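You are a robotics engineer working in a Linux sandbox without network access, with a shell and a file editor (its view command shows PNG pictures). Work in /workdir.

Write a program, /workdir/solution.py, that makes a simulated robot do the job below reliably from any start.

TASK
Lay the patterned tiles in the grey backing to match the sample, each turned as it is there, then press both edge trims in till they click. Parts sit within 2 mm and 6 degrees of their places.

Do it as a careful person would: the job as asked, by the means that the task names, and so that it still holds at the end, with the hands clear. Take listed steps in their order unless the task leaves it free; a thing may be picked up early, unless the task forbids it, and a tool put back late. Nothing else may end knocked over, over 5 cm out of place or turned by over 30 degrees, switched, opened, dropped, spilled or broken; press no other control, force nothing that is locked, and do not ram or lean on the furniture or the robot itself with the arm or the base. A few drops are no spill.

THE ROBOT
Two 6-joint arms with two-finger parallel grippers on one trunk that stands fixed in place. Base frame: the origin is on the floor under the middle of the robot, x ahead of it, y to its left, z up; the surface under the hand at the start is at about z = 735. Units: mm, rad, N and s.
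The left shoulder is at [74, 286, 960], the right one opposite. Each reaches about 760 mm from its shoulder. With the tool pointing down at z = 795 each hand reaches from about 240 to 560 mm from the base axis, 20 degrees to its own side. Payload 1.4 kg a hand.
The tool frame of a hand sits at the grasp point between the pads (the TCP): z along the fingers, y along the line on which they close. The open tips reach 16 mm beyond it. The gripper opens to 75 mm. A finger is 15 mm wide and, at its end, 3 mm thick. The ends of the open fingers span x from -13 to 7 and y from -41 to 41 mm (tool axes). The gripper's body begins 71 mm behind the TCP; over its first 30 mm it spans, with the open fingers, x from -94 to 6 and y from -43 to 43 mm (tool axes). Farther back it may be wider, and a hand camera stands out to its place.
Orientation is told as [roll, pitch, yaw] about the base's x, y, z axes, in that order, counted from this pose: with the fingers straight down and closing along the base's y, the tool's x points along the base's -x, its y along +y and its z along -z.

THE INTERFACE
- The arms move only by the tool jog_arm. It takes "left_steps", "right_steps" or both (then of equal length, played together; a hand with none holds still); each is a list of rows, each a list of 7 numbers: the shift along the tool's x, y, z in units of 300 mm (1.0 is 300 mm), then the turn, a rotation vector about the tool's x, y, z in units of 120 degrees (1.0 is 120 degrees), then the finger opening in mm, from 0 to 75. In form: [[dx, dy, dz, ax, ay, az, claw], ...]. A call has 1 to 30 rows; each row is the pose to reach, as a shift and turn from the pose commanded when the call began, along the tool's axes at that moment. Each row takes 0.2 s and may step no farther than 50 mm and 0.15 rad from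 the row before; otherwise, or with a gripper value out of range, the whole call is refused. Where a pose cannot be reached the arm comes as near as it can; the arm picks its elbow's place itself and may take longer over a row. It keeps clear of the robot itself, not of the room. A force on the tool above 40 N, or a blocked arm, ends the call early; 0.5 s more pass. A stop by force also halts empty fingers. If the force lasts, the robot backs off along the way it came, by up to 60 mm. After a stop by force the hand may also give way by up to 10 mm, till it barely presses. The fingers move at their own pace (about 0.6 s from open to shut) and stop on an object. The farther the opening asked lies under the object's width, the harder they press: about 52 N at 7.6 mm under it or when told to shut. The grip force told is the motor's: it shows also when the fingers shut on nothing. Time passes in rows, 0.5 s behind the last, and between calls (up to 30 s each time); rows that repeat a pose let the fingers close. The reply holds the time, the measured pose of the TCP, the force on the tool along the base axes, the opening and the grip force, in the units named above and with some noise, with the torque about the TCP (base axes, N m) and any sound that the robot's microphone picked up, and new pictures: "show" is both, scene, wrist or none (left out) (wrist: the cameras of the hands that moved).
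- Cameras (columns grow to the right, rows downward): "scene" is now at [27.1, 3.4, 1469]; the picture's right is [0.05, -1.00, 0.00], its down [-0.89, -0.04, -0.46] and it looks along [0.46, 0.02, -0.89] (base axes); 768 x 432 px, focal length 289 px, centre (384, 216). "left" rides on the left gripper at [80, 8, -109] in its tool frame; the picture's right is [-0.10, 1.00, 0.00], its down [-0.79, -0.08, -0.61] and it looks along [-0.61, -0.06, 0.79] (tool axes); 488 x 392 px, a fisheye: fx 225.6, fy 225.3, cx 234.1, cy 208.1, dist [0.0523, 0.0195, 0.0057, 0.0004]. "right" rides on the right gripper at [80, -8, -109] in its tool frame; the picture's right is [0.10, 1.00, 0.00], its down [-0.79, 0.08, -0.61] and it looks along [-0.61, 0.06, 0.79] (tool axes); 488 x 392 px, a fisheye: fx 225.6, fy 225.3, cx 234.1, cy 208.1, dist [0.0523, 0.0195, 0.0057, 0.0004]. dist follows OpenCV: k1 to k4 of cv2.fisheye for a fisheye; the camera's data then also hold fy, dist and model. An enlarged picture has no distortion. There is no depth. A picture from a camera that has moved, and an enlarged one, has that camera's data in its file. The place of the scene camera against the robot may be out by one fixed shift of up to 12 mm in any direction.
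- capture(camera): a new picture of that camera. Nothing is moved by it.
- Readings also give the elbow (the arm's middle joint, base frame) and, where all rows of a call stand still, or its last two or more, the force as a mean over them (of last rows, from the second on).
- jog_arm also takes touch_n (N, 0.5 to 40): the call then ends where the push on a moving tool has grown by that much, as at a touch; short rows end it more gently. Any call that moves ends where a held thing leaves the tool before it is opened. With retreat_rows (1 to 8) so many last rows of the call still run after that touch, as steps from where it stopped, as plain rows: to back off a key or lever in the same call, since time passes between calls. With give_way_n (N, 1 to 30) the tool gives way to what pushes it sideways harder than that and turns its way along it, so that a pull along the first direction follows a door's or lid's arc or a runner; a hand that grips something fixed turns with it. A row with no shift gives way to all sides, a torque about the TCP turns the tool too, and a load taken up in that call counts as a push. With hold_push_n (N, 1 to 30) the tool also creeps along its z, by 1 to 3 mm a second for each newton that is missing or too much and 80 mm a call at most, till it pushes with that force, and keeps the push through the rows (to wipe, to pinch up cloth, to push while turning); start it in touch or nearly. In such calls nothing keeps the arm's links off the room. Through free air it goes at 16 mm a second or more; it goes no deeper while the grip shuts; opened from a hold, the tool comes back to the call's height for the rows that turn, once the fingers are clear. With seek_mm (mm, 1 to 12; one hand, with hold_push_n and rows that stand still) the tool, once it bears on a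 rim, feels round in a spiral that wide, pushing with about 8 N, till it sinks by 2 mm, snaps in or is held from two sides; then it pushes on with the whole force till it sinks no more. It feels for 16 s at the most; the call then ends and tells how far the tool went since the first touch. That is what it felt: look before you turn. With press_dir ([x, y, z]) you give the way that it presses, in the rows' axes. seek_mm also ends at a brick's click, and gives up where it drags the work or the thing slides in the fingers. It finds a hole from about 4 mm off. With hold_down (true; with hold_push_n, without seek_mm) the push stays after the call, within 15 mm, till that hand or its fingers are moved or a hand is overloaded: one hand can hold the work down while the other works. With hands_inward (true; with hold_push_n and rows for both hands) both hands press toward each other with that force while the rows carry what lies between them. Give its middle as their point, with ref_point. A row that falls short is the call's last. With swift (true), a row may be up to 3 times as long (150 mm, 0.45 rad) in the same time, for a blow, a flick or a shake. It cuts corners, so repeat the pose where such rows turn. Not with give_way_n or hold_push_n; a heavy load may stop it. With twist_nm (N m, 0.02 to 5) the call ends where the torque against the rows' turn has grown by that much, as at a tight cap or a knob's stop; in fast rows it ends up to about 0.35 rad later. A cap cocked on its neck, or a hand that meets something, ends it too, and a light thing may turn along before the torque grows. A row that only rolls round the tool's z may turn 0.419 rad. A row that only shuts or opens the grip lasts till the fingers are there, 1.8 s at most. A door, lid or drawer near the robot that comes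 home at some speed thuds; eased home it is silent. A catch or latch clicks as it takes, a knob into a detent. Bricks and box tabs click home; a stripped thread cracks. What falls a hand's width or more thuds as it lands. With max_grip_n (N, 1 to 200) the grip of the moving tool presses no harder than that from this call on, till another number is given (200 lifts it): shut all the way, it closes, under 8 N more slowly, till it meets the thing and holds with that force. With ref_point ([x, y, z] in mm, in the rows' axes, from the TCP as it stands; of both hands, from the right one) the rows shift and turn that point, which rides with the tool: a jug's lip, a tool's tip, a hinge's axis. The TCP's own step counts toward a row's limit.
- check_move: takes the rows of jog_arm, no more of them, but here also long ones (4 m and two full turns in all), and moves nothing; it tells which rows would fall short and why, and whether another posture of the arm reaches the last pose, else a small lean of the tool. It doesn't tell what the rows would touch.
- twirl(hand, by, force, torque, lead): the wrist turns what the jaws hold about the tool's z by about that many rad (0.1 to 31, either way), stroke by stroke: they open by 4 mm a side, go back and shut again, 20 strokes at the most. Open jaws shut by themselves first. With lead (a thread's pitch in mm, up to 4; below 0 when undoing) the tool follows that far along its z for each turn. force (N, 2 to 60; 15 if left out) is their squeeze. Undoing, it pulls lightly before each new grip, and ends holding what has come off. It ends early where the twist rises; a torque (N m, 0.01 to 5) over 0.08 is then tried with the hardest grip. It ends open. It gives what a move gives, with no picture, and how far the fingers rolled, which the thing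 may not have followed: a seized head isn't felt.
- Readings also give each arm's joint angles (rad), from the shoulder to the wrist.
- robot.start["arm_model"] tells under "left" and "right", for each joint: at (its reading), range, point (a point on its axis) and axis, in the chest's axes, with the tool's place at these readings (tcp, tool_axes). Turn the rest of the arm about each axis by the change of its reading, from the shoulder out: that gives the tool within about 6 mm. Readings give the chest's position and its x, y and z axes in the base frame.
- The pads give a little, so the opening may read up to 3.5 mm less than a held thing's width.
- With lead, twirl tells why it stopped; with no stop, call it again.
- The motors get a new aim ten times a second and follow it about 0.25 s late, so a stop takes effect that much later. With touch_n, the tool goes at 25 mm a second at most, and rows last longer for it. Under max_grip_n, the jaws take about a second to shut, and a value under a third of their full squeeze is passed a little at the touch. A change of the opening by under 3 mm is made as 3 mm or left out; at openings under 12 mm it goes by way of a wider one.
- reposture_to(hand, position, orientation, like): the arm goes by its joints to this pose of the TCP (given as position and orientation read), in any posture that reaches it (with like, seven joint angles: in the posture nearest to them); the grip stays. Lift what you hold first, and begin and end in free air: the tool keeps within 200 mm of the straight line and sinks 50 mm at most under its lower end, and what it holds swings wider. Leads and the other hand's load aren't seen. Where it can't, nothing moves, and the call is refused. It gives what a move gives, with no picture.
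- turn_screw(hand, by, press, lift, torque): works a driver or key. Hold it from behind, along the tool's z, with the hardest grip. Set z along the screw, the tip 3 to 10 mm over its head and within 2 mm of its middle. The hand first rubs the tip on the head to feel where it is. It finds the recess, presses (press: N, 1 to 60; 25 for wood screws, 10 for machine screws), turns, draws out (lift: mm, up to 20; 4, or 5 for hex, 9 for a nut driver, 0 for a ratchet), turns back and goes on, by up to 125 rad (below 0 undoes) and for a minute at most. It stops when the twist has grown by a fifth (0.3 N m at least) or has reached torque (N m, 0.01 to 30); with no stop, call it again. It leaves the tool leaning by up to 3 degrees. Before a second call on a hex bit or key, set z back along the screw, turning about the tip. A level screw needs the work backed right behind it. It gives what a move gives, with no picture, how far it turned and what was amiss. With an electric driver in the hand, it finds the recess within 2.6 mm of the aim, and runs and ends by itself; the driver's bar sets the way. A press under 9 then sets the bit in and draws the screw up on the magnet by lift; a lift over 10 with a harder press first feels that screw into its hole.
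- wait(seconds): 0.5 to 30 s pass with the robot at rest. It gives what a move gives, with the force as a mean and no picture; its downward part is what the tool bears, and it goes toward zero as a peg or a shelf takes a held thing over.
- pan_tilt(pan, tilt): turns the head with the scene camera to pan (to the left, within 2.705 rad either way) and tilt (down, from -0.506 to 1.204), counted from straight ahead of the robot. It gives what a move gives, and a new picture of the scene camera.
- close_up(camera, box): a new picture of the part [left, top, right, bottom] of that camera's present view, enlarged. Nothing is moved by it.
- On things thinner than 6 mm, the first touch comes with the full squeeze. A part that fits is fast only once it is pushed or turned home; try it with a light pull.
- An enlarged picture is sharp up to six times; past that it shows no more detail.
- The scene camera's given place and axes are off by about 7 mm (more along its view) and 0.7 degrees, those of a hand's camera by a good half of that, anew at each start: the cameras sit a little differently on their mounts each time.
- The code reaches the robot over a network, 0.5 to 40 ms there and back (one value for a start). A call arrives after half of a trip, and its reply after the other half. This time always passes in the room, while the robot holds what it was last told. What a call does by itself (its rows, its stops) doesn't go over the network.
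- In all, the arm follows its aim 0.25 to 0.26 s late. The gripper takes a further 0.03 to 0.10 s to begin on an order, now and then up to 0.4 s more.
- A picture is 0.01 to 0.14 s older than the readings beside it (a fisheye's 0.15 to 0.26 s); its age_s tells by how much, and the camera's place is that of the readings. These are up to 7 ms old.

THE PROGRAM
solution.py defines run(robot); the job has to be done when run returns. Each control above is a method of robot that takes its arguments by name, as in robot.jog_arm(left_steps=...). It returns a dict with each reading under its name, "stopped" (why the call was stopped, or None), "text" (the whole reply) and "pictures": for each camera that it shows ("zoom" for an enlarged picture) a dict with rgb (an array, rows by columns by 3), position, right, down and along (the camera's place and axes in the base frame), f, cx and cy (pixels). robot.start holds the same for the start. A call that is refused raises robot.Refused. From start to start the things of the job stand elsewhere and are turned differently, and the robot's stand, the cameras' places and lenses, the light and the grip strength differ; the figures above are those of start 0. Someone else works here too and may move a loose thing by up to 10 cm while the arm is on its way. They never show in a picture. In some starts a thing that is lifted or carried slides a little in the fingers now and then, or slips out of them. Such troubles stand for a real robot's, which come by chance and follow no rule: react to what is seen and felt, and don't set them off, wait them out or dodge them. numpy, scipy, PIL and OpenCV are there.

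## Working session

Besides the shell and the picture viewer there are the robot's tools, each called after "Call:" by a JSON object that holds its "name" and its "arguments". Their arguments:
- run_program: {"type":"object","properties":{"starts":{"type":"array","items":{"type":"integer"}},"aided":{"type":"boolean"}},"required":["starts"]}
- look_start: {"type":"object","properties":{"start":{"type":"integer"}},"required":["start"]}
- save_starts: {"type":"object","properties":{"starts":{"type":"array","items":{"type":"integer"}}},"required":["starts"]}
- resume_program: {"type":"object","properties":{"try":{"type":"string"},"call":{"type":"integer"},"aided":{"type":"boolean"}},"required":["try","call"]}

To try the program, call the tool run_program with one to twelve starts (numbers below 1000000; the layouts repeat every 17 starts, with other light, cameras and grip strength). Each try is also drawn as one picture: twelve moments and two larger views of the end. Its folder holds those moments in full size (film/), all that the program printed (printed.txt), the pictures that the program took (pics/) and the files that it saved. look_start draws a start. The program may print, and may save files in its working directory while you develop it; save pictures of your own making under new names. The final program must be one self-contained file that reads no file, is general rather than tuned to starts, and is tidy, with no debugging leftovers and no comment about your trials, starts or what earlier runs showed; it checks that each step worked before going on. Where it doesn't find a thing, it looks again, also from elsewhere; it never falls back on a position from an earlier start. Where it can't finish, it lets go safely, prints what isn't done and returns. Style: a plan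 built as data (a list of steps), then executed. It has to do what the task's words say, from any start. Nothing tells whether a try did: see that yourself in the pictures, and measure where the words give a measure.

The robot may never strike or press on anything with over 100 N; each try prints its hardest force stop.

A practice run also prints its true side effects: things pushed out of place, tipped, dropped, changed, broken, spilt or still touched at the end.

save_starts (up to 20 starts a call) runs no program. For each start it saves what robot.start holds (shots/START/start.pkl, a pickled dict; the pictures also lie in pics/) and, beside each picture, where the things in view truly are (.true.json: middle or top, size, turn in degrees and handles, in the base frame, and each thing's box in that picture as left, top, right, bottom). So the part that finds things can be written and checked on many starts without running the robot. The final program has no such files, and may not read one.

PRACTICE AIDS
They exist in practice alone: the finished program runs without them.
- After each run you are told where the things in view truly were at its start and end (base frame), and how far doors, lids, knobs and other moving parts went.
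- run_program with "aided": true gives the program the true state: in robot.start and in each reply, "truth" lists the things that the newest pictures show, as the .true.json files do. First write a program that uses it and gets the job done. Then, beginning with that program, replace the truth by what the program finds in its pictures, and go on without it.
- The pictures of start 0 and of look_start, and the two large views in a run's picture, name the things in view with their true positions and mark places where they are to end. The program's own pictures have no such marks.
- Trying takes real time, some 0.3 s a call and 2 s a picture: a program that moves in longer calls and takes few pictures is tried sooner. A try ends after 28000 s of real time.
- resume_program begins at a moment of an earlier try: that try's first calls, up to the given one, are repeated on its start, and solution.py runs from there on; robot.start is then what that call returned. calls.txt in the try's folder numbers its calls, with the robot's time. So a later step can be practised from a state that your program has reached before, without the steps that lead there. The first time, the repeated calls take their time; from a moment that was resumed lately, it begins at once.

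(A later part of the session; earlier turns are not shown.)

View /tmp/m.png

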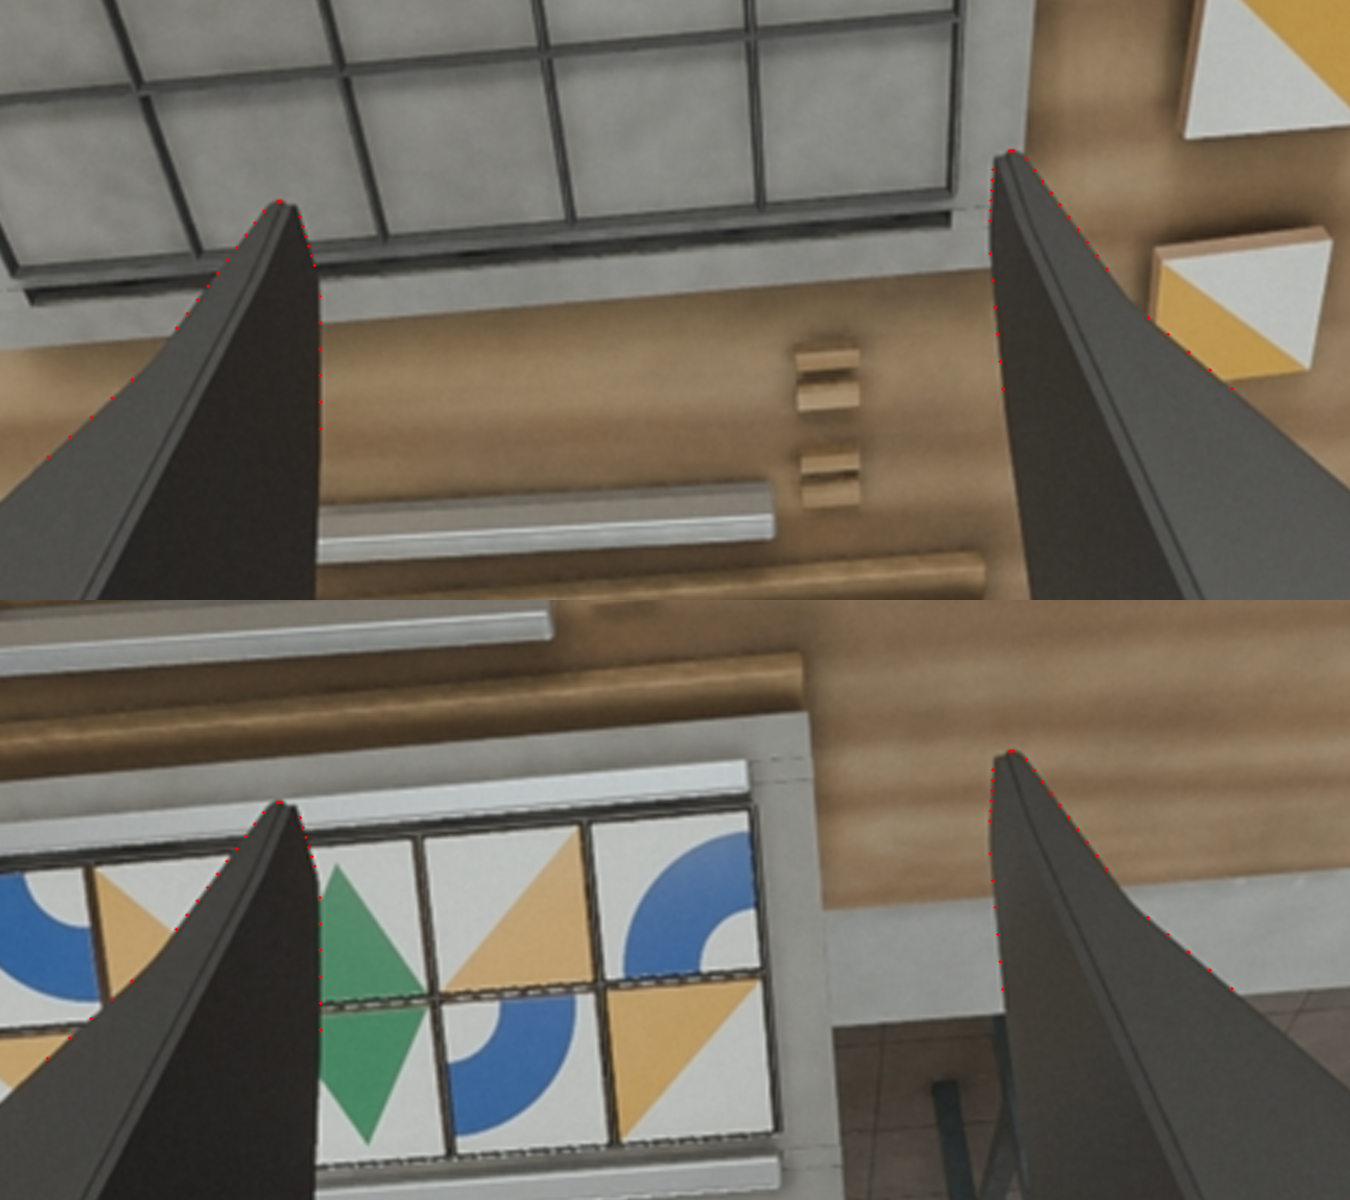

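```bash
cd /workdir; ls; wc -l src/*; cat src/a_geometry.py src/b_shapes.py src/c_vision.py
```

```text
__pycache__
dev
pics
runs
shots
solution.py
src
start0
  100 src/a_geometry.py
  163 src/b_shapes.py
  167 src/c_vision.py
   67 src/d_chain.py
  209 src/e_arm.py
  175 src/f_find.py
  252 src/g_scene.py
  547 src/h_job.py
   48 src/i_plan.py
 1728 total
"""Lay patterned tiles in a backing as the sample shows, then press in two edge trims.

Every position that matters is measured with the hand cameras, by fitting the
edges of known shapes.  The kit frame sits in the middle of the backing's floor:
x points at the sample, y runs along the rows and z is up.  Units: mm, rad, N.
"""
import itertools
from collections import Counter, namedtuple
from dataclasses import dataclass

import cv2
import numpy as np
from scipy.optimize import linear_sum_assignment
from scipy.sparse.csgraph import dijkstra
from scipy.spatial.transform import Rotation

# ---------------------------------------------------------------- geometry

X, Y, Z = np.eye(3)
DOWN = np.diag([-1.0, 1.0, -1.0])
DEG = np.pi / 180
QUARTER = np.pi / 2


def turn(vector):
    return cv2.Rodrigues(np.array(vector, float))[0]


def rotvec(rotation):
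    return Rotation.from_matrix(rotation).as_rotvec()


def pose(position=(0, 0, 0), rotation=None):
    result = np.eye(4)
    result[:3, 3] = position
    if rotation is not None:
        result[:3, :3] = rotation
    return result


def flat(x, y, z, yaw=0.0):
    return pose((x, y, z), turn(Z * yaw))


def twist(step):
    """The pose of a 6-vector: shift first, rotation vector second."""
    return pose(step[:3], turn(step[3:]))


def untwist(frame):
    return np.r_[frame[:3, 3], rotvec(frame[:3, :3])]


def inv(frame):
    return pose(-frame[:3, :3].T @ frame[:3, 3], frame[:3, :3].T)


def carry(frame, points):
    return np.asarray(points, float) @ frame[:3, :3].T + frame[:3, 3]


def raised(frame, height):
    return pose(Z * height) @ frame


def spun(frame, quarters):
    return frame @ flat(0, 0, 0, quarters * QUARTER)


def heading(frame):
    return np.arctan2(frame[1, 0], frame[0, 0])


def tilt(frame):
    return np.arccos(np.clip(frame[2, 2], -1, 1))


def wrap(angle, period=2 * np.pi):
    return (angle + period / 2) % period - period / 2


def between(a, b, share):
    """The pose part way along the straight, evenly turning path from a to b."""
    spin = rotvec(a[:3, :3].T @ b[:3, :3])
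    return pose(a[:3, 3] + share * (b[:3, 3] - a[:3, 3]), a[:3, :3] @ turn(share * spin))


def box(x, y, z):
    """Points on the edges of a box that is given by three (low, high) ranges."""
    return np.array(list(itertools.product(np.linspace(*x, 3), np.linspace(*y, 3), z)))


def lattice(*spans):
    """The points of a grid about the origin that is given by (half width, step) for each axis."""
    return np.array(list(itertools.product(*(np.arange(-half, half + 1e-6, step) for half, step in spans))))


def norm(vectors):
    return np.linalg.norm(vectors, axis=-1)


# ---------------------------------------------------------------- shapes

PITCH, RIB_HALF, RIB_WALL, RIB_TOP = 54.0, 1.5, 2.2, 4.2
BACKING_HALF = (81.8, 155.0)
SLOT_X, SLOT_HALF = 64.05, (3.6, 135.6)
BOARD_Z = -18.0
TILE_HALF, TILE_THICK, TILE_BEVEL = 25.0, 8.0, 0.4
TRIM_HALF, TRIM_HEIGHT, TONGUE_HALF = (5.5, 135.0), 21.0, 3.2
CELLS = [((row - 0.5) * PITCH, (column - 2) * PITCH) for row in range(2) for column in range(5)]

# Colour mixes, each of which is higher inside its thing than around it.
MIXES = {"pale": (0.0, 0.3, 0.7), "blue": (-0.7, 0.0, 0.7),
         "green": (-0.9, 1.0, -0.1), "yellow": (0.45, 0.45, -0.9), "dark": (-0.3, -0.4, -0.3),
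         "ochre": (0.3, 0.7, -0.45), "bright": (0.3, 0.4, 0.3), "metal": (-0.5, 0.2, 0.7)}
MIX_NAMES = list(MIXES)
MIX_WEIGHTS = np.array(list(MIXES.values()), np.float32)
ANY_MIX = -1
KINDS = ("blue", "green", "yellow")

# Points on an outline, the way into the thing there, the way along it, and the mix.
Edges = namedtuple("Edges", "points inward along mix")


def joined(parts):
    return Edges(*(np.concatenate(field) for field in zip(*parts)))


def chosen(edges, keep):
    return Edges(*(field[keep] for field in edges))


def placed(frame, edges):
    rotation = frame[:3, :3].T
    return Edges(carry(frame, edges.points), edges.inward @ rotation, edges.along @ rotation, edges.mix)


def stroke(a, b, mix, spacing, z=0.0):
    """The level edge from a to b that has the thing on its left."""
    a, b = np.r_[a, z], np.r_[b, z]
    count = max(1, round(norm(b - a) / spacing))
    along = np.tile((b - a) / norm(b - a), (count, 1))
    points = a + np.outer((np.arange(count) + 0.5) / count, b - a)
    return Edges(points, np.cross(Z, along), along, np.full(count, MIX_NAMES.index(mix)))


def outline(corners, mix, spacing, z=0.0):
    """The edges of a polygon: anticlockwise for a thing, clockwise for a hole."""
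    ends = zip(corners, np.roll(corners, -1, axis=0))
    return joined([stroke(a, b, mix, spacing, z) for a, b in ends])


def rectangle(half_x, half_y, x=0.0):
    return np.array([(x - half_x, -half_y), (x + half_x, -half_y), (x + half_x, half_y), (x - half_x, half_y)])


def pattern(kind):
    """The coloured polygon on a tile's top."""
    h = TILE_HALF
    if kind == "yellow":
        return np.array([(-h, -h), (h, -h), (-h, h)])
    if kind == "green":
        return np.array([(-h, -h), (h, -h), (0, 20.0)])
    angles = np.linspace(0, QUARTER, 25)
    ring = np.c_[np.cos(angles), np.sin(angles)]
    return np.r_[44.0 * ring, 19.0 * ring[::-2]] - h


def tile_edges(kind, spacing):
    """A tile's top, whose middle is the origin of the tile's frame."""
    patch = pattern(kind)
    rim = outline(rectangle(TILE_HALF, TILE_HALF), "pale", spacing)
    inside = (rim.points + 0.3 * rim.inward)[:, :2]
    depth = np.array([cv2.pointPolygonTest(patch.astype(np.float32), tuple(p), True) for p in inside])
    colour = outline(patch, kind, spacing)
    thinning = max(1, round(spacing / 2.9)) if kind == "blue" else 1
    on_rim = np.abs(colour.points).max(axis=1) > TILE_HALF - 0.01
    if kind == "yellow":
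        colour.mix[on_rim] = MIX_NAMES.index("ochre")
    colour = chosen(colour, on_rim | (np.arange(len(on_rim)) % thinning == 0))
    edges = joined([chosen(rim, depth < -1.5), colour])
    edges.points[np.abs(edges.points).max(axis=1) > TILE_HALF - 0.01, 2] = -TILE_BEVEL
    return edges


def upright_edges(across, eye):
    """The two upright edges of that side of a tile which faces the point `eye` and runs along `across`."""
    facing = np.cross(across, Z)
    middle = facing * np.sign(facing @ eye) * (TILE_HALF - TILE_BEVEL)
    sides, heights = np.repeat([-1, 1], 6), np.tile(np.linspace(-6.5, -1.5, 6), 2)
    points = middle + np.outer(sides * TILE_HALF, across) + np.outer(heights, Z)
    return Edges(points, np.outer(-sides, across), np.tile(Z, (len(sides), 1)), np.full(len(sides), ANY_MIX))


def trim_edges(spacing):
    """A trim's top, whose middle is the origin of the trim's frame; y runs along it."""
    half_x, half_y = TRIM_HALF[0] - 0.5, TRIM_HALF[1] - 0.5
    side = stroke((half_x, -half_y), (half_x, half_y), "metal", spacing, -0.5)
    end = stroke((3.5, half_y), (-3.5, half_y), "metal", spacing / 5, -0.5)
    half = joined([side, end])
    return joined([half, placed(flat(0, 0, 0, np.pi), half)])


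def sample_edges(spacing):
    """The tops of the sample's ten tiles, set off by the dark joints."""
    rim = outline(rectangle(TILE_HALF, TILE_HALF), "bright", spacing)
    return joined([placed(flat(x, y, 0), rim) for x, y in CELLS])


def backing_edges(eye, spacing):
    """The backing's rim, slots and ribs, as they are outlined from the point `eye`."""
    parts = [outline(rectangle(*BACKING_HALF), "pale", spacing)]
    parts += [outline(rectangle(*SLOT_HALF, x)[::-1], "pale", spacing) for x in (-SLOT_X, SLOT_X)]
    section = np.array([(-RIB_HALF, 0), (-RIB_HALF, RIB_WALL), (0, RIB_TOP), (RIB_HALF, RIB_WALL), (RIB_HALF, 0)])
    for axis, across, lengthwise in ((0, 2, 5), (1, 5, 2)):
        normal, along = np.eye(3)[axis], np.eye(3)[1 - axis]
        offsets = np.linspace(-21, 21, round(42 / spacing) + 1)
        stations = np.add.outer((np.arange(lengthwise) - (lengthwise - 1) / 2) * PITCH, offsets).ravel()
        ones = np.ones((len(stations), 1))
        for place in (np.arange(across + 1) - across / 2) * PITCH:
            slope = (place + section[:, 0] - eye[axis]) / (eye[2] - section[:, 1])
            for (offset, z), side in ((section[slope.argmin()], -1), (section[slope.argmax()], 1)):
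                points = np.outer(stations, along) + normal * (place + offset) + Z * z
                parts.append(Edges(points, ones * normal * side, ones * along, np.zeros(len(stations), int)))
    return joined(parts)


def rough_backing_edges():
    """A few edges of the backing that are enough to search for it."""
    spans = [((x + 2.5, 135), (x + 2.5, -135)) for x in (-PITCH, 0, PITCH)]
    spans += [((-PITCH, y + 2.5), (PITCH, y + 2.5)) for y in (np.arange(6) - 2.5) * PITCH]
    half = joined([stroke(a, b, "pale", 18) for a, b in spans])
    return joined([half, placed(flat(0, 0, 0, np.pi), half), outline(rectangle(*BACKING_HALF), "pale", 12)])


# Straight pieces of one finger's outline, from its pad's plane: ends, the way in, and points on it.
FINGER_OUTLINE = [((7.1, 3.08, 14), (7.05, 6.76, -6), -Y, 10), ((7.4, 8.45, -14), (7.4, 12.7, -24), -Y, 5),
                  ((5, 0.05, 15.77), (-1.5, 0.05, 15.71), Y, 6), ((-5, 0.04, 14.48), (-15, 0.04, 3.27), Y, 6),
                  ((7, 1.7, 16), (7, 2.1, 16), -Z, 3)]
FINGER_HULLS = [[(7, 0, 16), (7, 2.7, 16), (-4, 0, 16), (-4, 2.7, 16), (7, 0, -11), (7, 7.7, -11), (-28, 0, -11)],
                [(7, 0, -11), (7, 7.7, -11), (-28, 0, -11), (7, 0, -66), (7, 30, -52), (7, 30, -66), (-76, 0, -66)]]
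PALM = box((-94, 10), (-50, 50), (-170, -64))
TIP = 16.0


def finger_edges(gap):
    """The outline of both fingers in the tool's frame, as the hand's camera sees it."""
    parts = []
    for (a, b, inward, count), side in itertools.product(FINGER_OUTLINE, ((1, 1, 1), (1, -1, 1))):
        points = (np.linspace(a, b, count) + Y * gap / 2) * side
        along = (points[-1] - points[0]) / norm(points[-1] - points[0])
        parts.append(Edges(points, np.tile(inward * side, (count, 1)), np.tile(along, (count, 1)),
                           np.full(count, MIX_NAMES.index("dark"))))
    return joined(parts)


def hand_bodies(gap):
    return [PALM] + [(np.array(hull) + Y * gap / 2) * (1, side, 1) for hull in FINGER_HULLS for side in (1, -1)]


TILE_BODY = box((-TILE_HALF, TILE_HALF), (-TILE_HALF, TILE_HALF), (-TILE_THICK, 0))
TRIM_PIECES = [box((-TRIM_HALF[0], TRIM_HALF[0]), (y, y + 45), (-TRIM_HEIGHT, 0)) for y in range(-135, 135, 45)]


# ---------------------------------------------------------------- pictures

# A fitted pose, the share of its edges in view that were found, their number, and
# the information matrix of the pose in the thing's own axes.
Fit = namedtuple("Fit", "frame support count information")


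def belief(shift, spin):
    """The information matrix of a pose that is known to within so many mm and rad."""
    return np.diag(np.r_[np.broadcast_to(shift, 3), np.broadcast_to(spin, 3)] ** -2.0)


class Picture:
    """One picture with its lens, its gradients and a mask of what is not hidden."""

    def __init__(self, data):
        self.rgb = np.asarray(data["rgb"], np.float32)
        self.focal = np.array([data["f"], data.get("fy", data["f"])], float)
        self.centre = np.array([data["cx"], data["cy"]], float)
        self.bend = data["dist"] if data.get("model") == "fisheye" else None
        axes = Rotation.from_matrix(np.array([data["right"], data["down"], data["along"]]).T)
        self.told = pose(data["position"], axes.as_matrix())
        smooth = cv2.GaussianBlur(self.rgb, (0, 0), 0.7)
        self.slopes = [cv2.Sobel(smooth, cv2.CV_32F, dx, 1 - dx) / 8 for dx in (1, 0)]
        rows, columns = np.indices(self.rgb.shape[:2])
        self.free = np.zeros(self.rgb.shape[:2], np.uint8)
        self.free[3:-3, 3:-3] = 1
        if self.bend is not None:
            self.free[np.hypot(columns - self.centre[0], rows - self.centre[1]) > 1.19 * self.focal[0]] = 0

    def project(self, points):
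        """Pixels of points that are given in the camera's frame."""
        across = points[..., :2]
        if self.bend is None:
            return np.clip(across / np.maximum(points[..., 2:], 1e-3), -9, 9) * self.focal + self.centre
        radius = norm(across) + 1e-9
        angle = np.minimum(np.arctan2(radius, points[..., 2]), 1.7)
        spread = angle * (1 + np.polyval(np.r_[self.bend[::-1], 0], angle ** 2))
        return across * (spread / radius)[..., None] * self.focal + self.centre

    @staticmethod
    def read(image, pixels, mode=cv2.INTER_LINEAR):
        pixels = pixels.astype(np.float32).reshape(len(pixels), -1, 2)
        return cv2.remap(image, pixels[..., 0], pixels[..., 1], mode)

    def masked(self, frame, bodies, margin=3, free=None):
        """The mask without the convex bodies that stand at this pose."""
        free = (self.free if free is None else free).copy()
        for body in bodies:
            hull = cv2.convexHull(np.round(self.project(carry(frame, body))).astype(np.int32))
            cv2.fillConvexPoly(free, hull, 0)
            cv2.polylines(free, [hull], True, 0, 2 * margin + 1)
        return free

    def in_view(self, frame, points, free=None):
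        pixels = self.project(carry(frame, points))
        return self.read(self.free if free is None else free, pixels, cv2.INTER_NEAREST)[:, 0] > 0

    def normals(self, frame, edges):
        """Each model point's pixel, the ways along and into the outline there, and pixels per mm."""
        pixels = self.project(carry(frame, edges.points))
        along = self.project(carry(frame, edges.points + 0.1 * edges.along)) - pixels
        along /= norm(along)[:, None] + 1e-9
        normal = along[:, ::-1] * (-1, 1)
        scale = 10 * np.sum((self.project(carry(frame, edges.points + 0.1 * edges.inward)) - pixels) * normal, 1)
        return pixels, along, normal * np.sign(scale)[:, None], np.abs(scale)

    def best_shift(self, frame, edges, shifts, free=None):
        """The pose, among those shifted along its own axes, at which the outline agrees best."""
        normal = self.normals(frame, edges)[2]
        pixels = self.project(carry(frame, edges.points + shifts[:, None]))
        slope = [np.einsum("snc,nc->sn", self.read(cv2.GaussianBlur(image, (0, 0), 1.5), pixels), MIX_WEIGHTS[edges.mix])
                 for image in self.slopes]
        seen = self.read(self.free if free is None else free, pixels, cv2.INTER_NEAREST)
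        agreement = seen * (slope[0] * normal[:, 0] + slope[1] * normal[:, 1]) / np.sqrt(slope[0] ** 2 + slope[1] ** 2 + 4)
        return frame @ pose(shifts[agreement.sum(axis=1).argmax()])

    def find_edges(self, frame, edges, reach):
        """The edge next to each model point: its pixel, its normal, and whether there is one."""
        pixels, along, normal, scale = self.normals(frame, edges)
        span = np.clip(reach * scale, 2.0, 30.0)
        steps = np.linspace(-1, 1, 41 if span.max() > 10 else 21)
        track = pixels[:, None] + (span[:, None] * steps)[..., None] * normal[:, None]
        slope = sum(self.read(self.slopes[k], track + side * along[:, None], cv2.INTER_CUBIC) * normal[:, None, k:k + 1]
                    for k in (0, 1) for side in (-0.8, 0.8)) / 2
        rise = np.einsum("nsc,nc->ns", slope, MIX_WEIGHTS[edges.mix])
        rise = np.where(edges.mix[:, None] == ANY_MIX, 0.6 * norm(slope), rise)
        peaks = (rise[:, 1:-1] >= rise[:, :-2]) & (rise[:, 1:-1] > rise[:, 2:]) & (rise[:, 1:-1] > 1.5)
        best = 1 + np.argmax(peaks * np.sqrt(np.abs(rise[:, 1:-1])) * np.exp(-steps[1:-1] ** 2), axis=1)
        before, top, after = (rise[np.arange(len(best)), best + k] for k in (-1, 0, 1))
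        shift = np.clip((before - after) / (2 * (before - 2 * top + after) - 1e-6), -1, 1)
        offset = span * (steps[best] + shift * (steps[1] - steps[0]))
        return pixels + offset[:, None] * normal, normal, peaks.any(axis=1), span

    def fit(self, frame, edges, reaches, prior, free=None, start=None):
        """Refine a thing's pose in the camera's frame; `prior` is the information on that guess."""
        guess, frame = frame, frame if start is None else start
        support, count, information = 0.0, 0, np.zeros((6, 6))
        for reach in reaches:
            seen = chosen(edges, self.in_view(frame, edges.points, free))
            if len(seen.mix) < 8:
                return Fit(guess, 0.0, 0, np.zeros((6, 6)))
            target, normal, found, span = self.find_edges(frame, seen, reach)
            pixels = self.project(carry(frame, seen.points))
            push = np.stack([np.sum((self.project(carry(frame, seen.points + 0.01 * axis)) - pixels) * normal, 1)
                             for axis in (X, Y, Z)], 1) * 100
            jacobian = np.c_[push, np.cross(seen.points, push)]
            miss, step, away = np.sum((target - pixels) * normal, 1), np.zeros(6), untwist(inv(guess) @ frame)
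            for share in (0.6, 0.4, 0.25, 0.2, 0.2):
                width = share * span
                weight = found / (1 + ((miss - jacobian @ step) / width) ** 2) ** 2 / (2 * width) ** 2
                information = jacobian.T @ (jacobian * weight[:, None])
                step = np.linalg.solve(information + prior, jacobian.T @ (weight * miss) - prior @ away)
            frame = frame @ twist(step)
            good = found & (np.abs(miss - jacobian @ step) < np.maximum(0.9, 0.35 * span))
            support, count = good.mean(), int(good.sum())
        return Fit(frame, support, count, information)


class TopView:
    """A picture laid flat on the xy plane of a frame, for finding outlines anywhere in it."""

    def __init__(self, picture, frame, x_range, y_range, grain, free=None):
        self.grain, self.corner = grain, np.array([x_range[0], y_range[0]], float)
        xs, ys = np.meshgrid(np.arange(*x_range, grain), np.arange(*y_range, grain), indexing="ij")
        pixels = picture.project(carry(frame, np.stack([xs, ys, 0 * xs], -1)))
        self.free = picture.read(picture.free if free is None else free, pixels, cv2.INTER_NEAREST).astype(np.float32)
        self.rgb = picture.read(cv2.GaussianBlur(picture.rgb, (0, 0), 0.6), pixels)
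        self.fields = {}

    def field(self, mix):
        """The direction of the mix's slope, of length near one on any clear edge."""
        if mix not in self.fields:
            level = cv2.GaussianBlur(self.rgb @ MIX_WEIGHTS[mix], (0, 0), 0.7)
            slope = np.stack([cv2.Sobel(level, cv2.CV_32F, 1 - k, k) / 8 for k in (1, 0)])
            self.fields[mix] = slope * self.free / np.sqrt(np.sum(slope ** 2, 0) + 4.0 ** 2)
        return self.fields[mix]

    def score(self, edges, least_seen):
        """For each place, how well the outline agrees with the picture if it stands there."""
        total, seen = np.zeros_like(self.free), np.zeros_like(self.free)
        rows, columns = total.shape
        cells = np.round(edges.points[:, :2] / self.grain).astype(int).tolist()
        for (i, j), (nx, ny, _), mix in zip(cells, edges.inward.tolist(), edges.mix.tolist()):
            if abs(i) < rows and abs(j) < columns:
                here = np.s_[max(0, -i):rows - max(0, i), max(0, -j):columns - max(0, j)]
                there = np.s_[max(0, i):rows - max(0, -i), max(0, j):columns - max(0, -j)]
                slope_x, slope_y = self.field(mix)
                total[here] += nx * slope_x[there] + ny * slope_y[there]
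                seen[here] += self.free[there]
        return total / np.maximum(seen, least_seen * len(cells))

    def search(self, edges, yaws, threshold, spacing, least_seen=0.7, most=12):
        """The best places of an outline, as (score, pose in this view's frame)."""
        best, best_yaw = np.full_like(self.free, -1), np.zeros_like(self.free)
        for yaw in yaws:
            score = self.score(placed(flat(0, 0, 0, yaw), edges), least_seen)
            best_yaw[score > best] = yaw
            best = np.maximum(best, score)
        found = []
        while len(found) < most and best.max() > threshold:
            i, j = np.unravel_index(best.argmax(), best.shape)
            found.append((float(best[i, j]), flat(*(self.corner + self.grain * np.array([i, j])), 0, best_yaw[i, j])))
            cv2.circle(best, (int(j), int(i)), round(spacing / self.grain), -1, -1)
        return found
```

```bash
cd /workdir; cat src/d_chain.py src/e_arm.py
```

```text
# ---------------------------------------------------------------- kinematics

MOVING_JOINTS = [0, 1, 3, 4, 5, 6]
LEAST_BEND = 0.42


def angle_about(axis, a, b):
    return np.arctan2(axis @ np.cross(a, b), a @ b - (a @ axis) * (b @ axis))


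class Chain:
    """One arm's joints: a swivel, three parallel hinges, and two wrist axes that meet."""

    def __init__(self, start, side):
        model = start["arm_model"][side]
        chest = pose(start["chest position"], np.array(start["chest axes"]).T)
        self.home = np.array(model["at"])[MOVING_JOINTS]
        self.limits = np.array(model["range"])[MOVING_JOINTS]
        self.points = carry(chest, np.array(model["point"])[MOVING_JOINTS])
        axes = np.array(model["axis"])[MOVING_JOINTS] @ chest[:3, :3].T
        self.axes = axes / norm(axes)[:, None]
        self.tool = chest @ pose(model["tcp"], Rotation.from_matrix(np.array(model["tool_axes"]).T).as_matrix())
        self.wrist = self.points[4] + self.axes[4] * ((self.points[5] - self.points[4]) @ self.axes[4])
        self.wrist_in_tool = carry(inv(self.tool), self.wrist)
        self.upper, self.fore = np.diff(self.points[1:4], axis=0)
        self.bend = angle_about(self.axes[2], self.upper, self.fore)

    def forward(self, angles):
        """The tool's pose, and its Jacobian: shift and turn along the base axes per joint."""
        frame, points, axes = np.eye(4), [], []
        for point, axis, change in zip(self.points, self.axes, angles - self.home):
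            points.append(carry(frame, point))
            axes.append(frame[:3, :3] @ axis)
            rotation = turn(axis * change)
            frame = frame @ pose(point - rotation @ point, rotation)
        frame = frame @ self.tool
        return frame, np.r_[np.cross(axes, frame[:3, 3] - points).T, np.transpose(axes)]

    def inverse(self, frame):
        """The joint angles for a tool pose; the arm comes out straight if the pose is too far."""
        swivel_axis, hinge, _, _, yaw_axis, roll_axis = self.axes
        foot, shoulder, _, knuckle = self.points[:4]
        wrist = carry(frame, self.wrist_in_tool) - foot
        swivel = angle_about(swivel_axis, self.wrist - foot, wrist)
        back = turn(-swivel * swivel_axis)
        spin = back @ frame[:3, :3] @ self.tool[:3, :3].T
        pointing = spin @ roll_axis
        sense = np.sign(hinge @ np.cross(yaw_axis, roll_axis))
        yaw = sense * (np.arcsin(np.clip(hinge @ pointing, -1, 1)) - np.arcsin(hinge @ roll_axis))
        yawed = turn(yaw * yaw_axis)
        pitch = angle_about(hinge, yawed @ roll_axis, pointing)
        pitched = turn(pitch * hinge)
        roll = angle_about(roll_axis, yaw_axis, (pitched @ yawed).T @ spin @ yaw_axis)
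        reach = foot + back @ wrist - pitched @ (self.wrist - knuckle) - shoulder
        a, b = norm(self.upper), norm(self.fore)
        elbow = np.arccos(np.clip((reach @ reach - a * a - b * b) / (2 * a * b), -1, 1)) - self.bend
        lift = angle_about(hinge, self.upper + turn(elbow * hinge) @ self.fore, reach)
        angles = self.home + (swivel, lift, elbow, pitch - lift - elbow, yaw, roll)
        middle = self.limits.mean(axis=1)
        return middle + wrap(angles - middle)

    def room(self, angles):
        """How far (rad) the joints keep from their limits and from a straight elbow."""
        bend = self.bend + angles[2] - self.home[2]
        return min((angles - self.limits[:, 0]).min(), (self.limits[:, 1] - angles).min(), (bend - LEAST_BEND) / 2)


# ---------------------------------------------------------------- arms

OPEN = 75.0
ROW_UNITS = np.repeat([300.0, 120 * DEG], 3)
TIPS_BOX = [130, 110, 340, 280]
JOINT_DOUBT, BASE_DOUBT = 0.05, (15.0, 15.0, 8.0, 0.003, 0.003, 0.05)
TRAIL = np.array([2.7, 6.0, 1.5, 2.5, 3.5, 4.5]) / 1000
READING_RATIO = 120.0
SIGHTING_DOUBT = np.repeat([1.2, 0.004], 3)
STAND_FRONT, STAND_TOP = 169.0, 890.0
HAND_CORNERS = np.r_[box((-7, 7), (-23, 23), (TIP,)), box((-80, 7), (-63, 63), (-64,)), box((60, 88), (-25, 25), (-152,))]


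class Trouble(Exception):
    """Something did not go as it should; the step may be tried again."""


class Arm:
    """One arm with its camera.  Its poses are true ones in the kit frame, as far as they are learnt."""

    def __init__(self, robot, side):
        self.robot, self.side, self.chain = robot, side, Chain(robot.start, side)
        self.base, self.first_base, self.drift = np.eye(4), np.eye(4), np.zeros(6)
        self.offsets, self.sightings = np.zeros(6), []
        self.note(robot.start)
        self.aim, self.strain, self.opening, self.clicks = self.angles, np.zeros(6), OPEN, 0
        self.lens = Picture(robot.start["pictures"][side])
        self.mount = inv(self.chain.forward(self.angles)[0]) @ self.lens.told

    def note(self, reply):
        """Take in the readings; the tool's position refines the rounded joint angles."""
        angles = np.array(reply[self.side + "_joint angles"])[MOVING_JOINTS]
        frame, jacobian = self.chain.forward(angles)
        push = jacobian[:3]
        miss = np.array(reply[self.side + "_position"]) - frame[:3, 3]
        self.angles = angles + push.T @ np.linalg.solve(push @ push.T + READING_RATIO ** 2 * np.eye(3), miss)
        self.gap = reply[self.side + "_finger_gap"]
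        self.force = np.array(reply[self.side + "_contact_force"])

    def posed(self, angles):
        return self.base @ self.chain.forward(angles + self.offsets)[0]

    def solve(self, frame):
        """The joint readings at which the tool truly has this pose."""
        return self.chain.inverse(inv(self.base) @ frame) - self.offsets

    def room(self, frame):
        return self.chain.room(self.solve(frame))

    def meets_stand(self, frame):
        """Whether the hand would come too near the robot's own stand at this pose."""
        corners = carry(self.chain.forward(self.solve(frame))[0], HAND_CORNERS)
        return np.any((corners[:, 0] < STAND_FRONT) & (corners[:, 2] < STAND_TOP))

    @property
    def tool(self):
        return self.posed(self.angles)

    @property
    def eye(self):
        return self.tool @ self.mount

    def look(self, zoom=None):
        """A new picture from the hand's camera, with the hand masked out."""
        reply = self.robot.close_up(camera=self.side, box=zoom) if zoom else self.robot.capture(camera=self.side)
        picture = Picture(next(iter(reply["pictures"].values())))
        picture.whole, picture.free = picture.free, picture.masked(inv(self.mount), hand_bodies(self.gap))
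        return picture

    def look_at(self, point, radius):
        """An enlarged picture of what is within `radius` of a point."""
        point = carry(inv(self.eye), point)
        size = np.array(self.lens.free.shape[::-1])
        half = np.clip(self.lens.focal[0] * radius / norm(point), 40, 150)
        centre = np.clip(self.lens.project(point), half + 1, size - half - 1)
        return self.look(np.round(np.r_[centre - half, centre + half]).astype(int).tolist())

    def find_fingers(self):
        """Learn where the camera sits on the hand from the outline of the open fingers."""
        picture, edges = self.look(TIPS_BOX), finger_edges(self.gap)
        facing = self.mount[:3, :3].T
        start = picture.best_shift(inv(self.mount), edges, lattice((10, 1), (10, 1), (17.5, 2.5)) @ facing, picture.whole)
        fit = picture.fit(start, edges, (2, 1, 0.6), belief(5, 0.006), picture.whole)
        if fit.support > 0.85:
            self.mount = inv(fit.frame)
        return fit.support > 0.85

    def learn(self, fit, kit):
        """Improve the joints' offsets and the base's pose with one more sighting of the backing at `kit`."""
        seen = inv(self.mount @ fit.frame)
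        lever = np.eye(6)
        lever[:3, 3:] = np.cross(np.eye(3), seen[:3, 3])
        lever, seen = np.kron(np.eye(2), kit[:3, :3]) @ lever, kit @ seen
        if not self.sightings:
            guess = seen @ inv(self.tool) @ self.base
            self.base = flat(0, 0, 0, heading(guess))
            self.base[:3, 3] = seen[:3, 3] - self.tool[:3, 3]
            self.first_base = self.base
        spread = lever @ np.linalg.inv(fit.information + belief(50, 0.2)) @ lever.T + np.diag(SIGHTING_DOUBT ** 2)
        self.sightings.append((self.angles, seen, np.linalg.inv(spread)))
        prior = np.diag(np.r_[np.full(6, JOINT_DOUBT), BASE_DOUBT] ** -2.0)
        for _ in range(3):
            normal, pull = prior.copy(), -prior @ np.r_[self.offsets, self.drift]
            back = np.kron(np.eye(2), self.base[:3, :3].T)
            for angles, seen, weight in self.sightings:
                frame, jacobian = self.chain.forward(angles + self.offsets)
                rigid = np.eye(6)
                rigid[:3, 3:] = np.cross(frame[:3, 3], np.eye(3))
                jacobian = back.T @ np.c_[jacobian, rigid]
                frame = self.base @ frame
                miss = np.r_[seen[:3, 3] - frame[:3, 3], rotvec(seen[:3, :3] @ frame[:3, :3].T)]
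                weight = weight / (1 + miss @ weight @ miss / 25) if len(self.sightings) > 2 else weight
                normal += jacobian.T @ weight @ jacobian
                pull += jacobian.T @ weight @ miss
            step = np.linalg.solve(normal, pull)
            self.offsets, self.drift = self.offsets + step[:6], self.drift + step[6:]
            self.base = self.first_base @ twist(self.drift)

    def send(self, aims, opening=None, **options):
        """Aim the motors at these joint angles in turn."""
        self.opening = self.opening if opening is None else float(opening)
        frames = [self.chain.forward(self.aim)[0]]
        for angles in aims:
            last, frame = frames[-1], self.chain.forward(angles)[0]
            step = untwist(inv(last) @ frame)
            count = int(max(norm(step[:3]) / 45, norm(step[3:]) / 0.14)) + 1
            frames += [between(last, frame, (k + 1) / count) for k in range(count)]
        for first in range(0, len(frames) - 1, 30):
            steps = [untwist(inv(frames[first]) @ frame) / ROW_UNITS for frame in frames[first + 1:first + 31]]
            rows = [np.round(step, 7).tolist() + [self.opening] for step in steps]
            reply = self.robot.jog_arm(**{self.side + "_steps": rows}, **options)
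            self.note(reply)
            self.clicks += any(line.startswith("heard") and ("snap" in line or "click" in line)
                               for line in reply["text"].splitlines())
            if reply["stopped"] or "out of reach" in reply["text"]:
                self.aim, self.strain = self.angles, np.zeros(6)
                raise Trouble(f"the {self.side} arm stopped: {reply['stopped'] or 'out of reach'}")
        self.aim = aims[-1]

    def within_reach(self, frame):
        """The pose, drawn in level toward the shoulder as far as it has to be, if that helps."""
        inward = (carry(self.base, self.chain.points[0]) - frame[:3, 3]) * (1, 1, 0)
        for distance in range(0, 200, 4):
            nearer = pose(inward * distance / norm(inward)) @ frame
            if self.room(nearer) > 0.03:
                return nearer
        return frame

    def route(self, first, goal, pace):
        """Joint angles from the first ones to the goal's, with the tool on a straight line where it can be."""
        a, b = self.posed(first), self.posed(goal)
        count = max(norm(b[:3, 3] - a[:3, 3]) / pace, np.abs(goal - first).max() / min(0.13, pace / 150))
        count = int(1.3 * count) + 1
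        stations = []
        for share in np.arange(1, count) / count:
            share = share * share * (3 - 2 * share)
            angles = first + share * (goal - first)
            frame = pose(a[:3, 3] + share * (b[:3, 3] - a[:3, 3]), self.posed(angles)[:3, :3])
            frame = frame if self.room(frame) > 0 else self.within_reach(frame)
            stations.append(self.solve(frame) if self.room(frame) > 0 else angles)
        return stations + [goal]

    def edge(self, *frames, pace=4.0, rest=1, opening=None):
        """Shift the aim by what the tool lacks of these poses, and by as much as friction makes each joint trail."""
        goals = [self.solve(frame) for frame in frames]
        if min(map(self.chain.room, goals)) < -0.03:
            raise Trouble(f"the {self.side} arm does not reach that far")
        lead, last, aims = np.clip(self.aim - self.angles, -TRAIL, TRAIL), self.angles, []
        self.strain += self.aim - self.angles - lead
        self.aim = self.angles + lead
        for goal in goals:
            for angles in self.route(last, goal, pace):
                lead, last = np.clip(lead + 3 * (angles - last), -TRAIL, TRAIL), angles
                aims.append(angles + lead)
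        self.send(aims + aims[-1:] * rest, opening)

    def move(self, *frames, pace=24.0, opening=None):
        """Go through free air, where nothing but friction and weight keeps the tool from its aim."""
        self.edge(*frames, pace=pace, rest=2, opening=opening)
        self.aim, self.strain = self.angles + np.clip(self.aim - self.angles, -TRAIL, TRAIL), np.zeros(6)

    @property
    def lead(self):
        """How far the aim has run ahead of a tool that is held back."""
        return (self.posed(self.aim + self.strain) - self.tool)[:3, 3]

    def settle(self, frame, slack):
        """Work against the joints' friction till the readings put the tool at this pose."""
        for attempt in range(6):
            miss = untwist(inv(self.tool) @ frame)
            if max(np.abs(miss[:3]).max(), 60 * norm(miss[3:])) < slack * (1 + attempt / 5):
                return
            self.edge(between(self.tool, frame, 0.85 if attempt else 1), pace=5)
            if norm(self.lead) > 14:
                raise Trouble(f"something holds the {self.side} hand back")

    def bear(self, frame, pace=6.0, rest=1, **options):
        """Aim at a pose that may lie beyond what the tool touches; the soft joints then press."""
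        self.aim, self.strain = self.aim + self.strain, np.zeros(6)
        aims = self.route(self.aim, self.solve(frame), pace)
        self.send(aims + aims[-1:] * rest, **options)

    def relax(self):
        self.bear(self.tool, pace=10)

    def grip(self, opening, squeeze=200):
        """Work the fingers while the aim stays as it is."""
        self.send([self.aim] * 3, opening, max_grip_n=squeeze)
```

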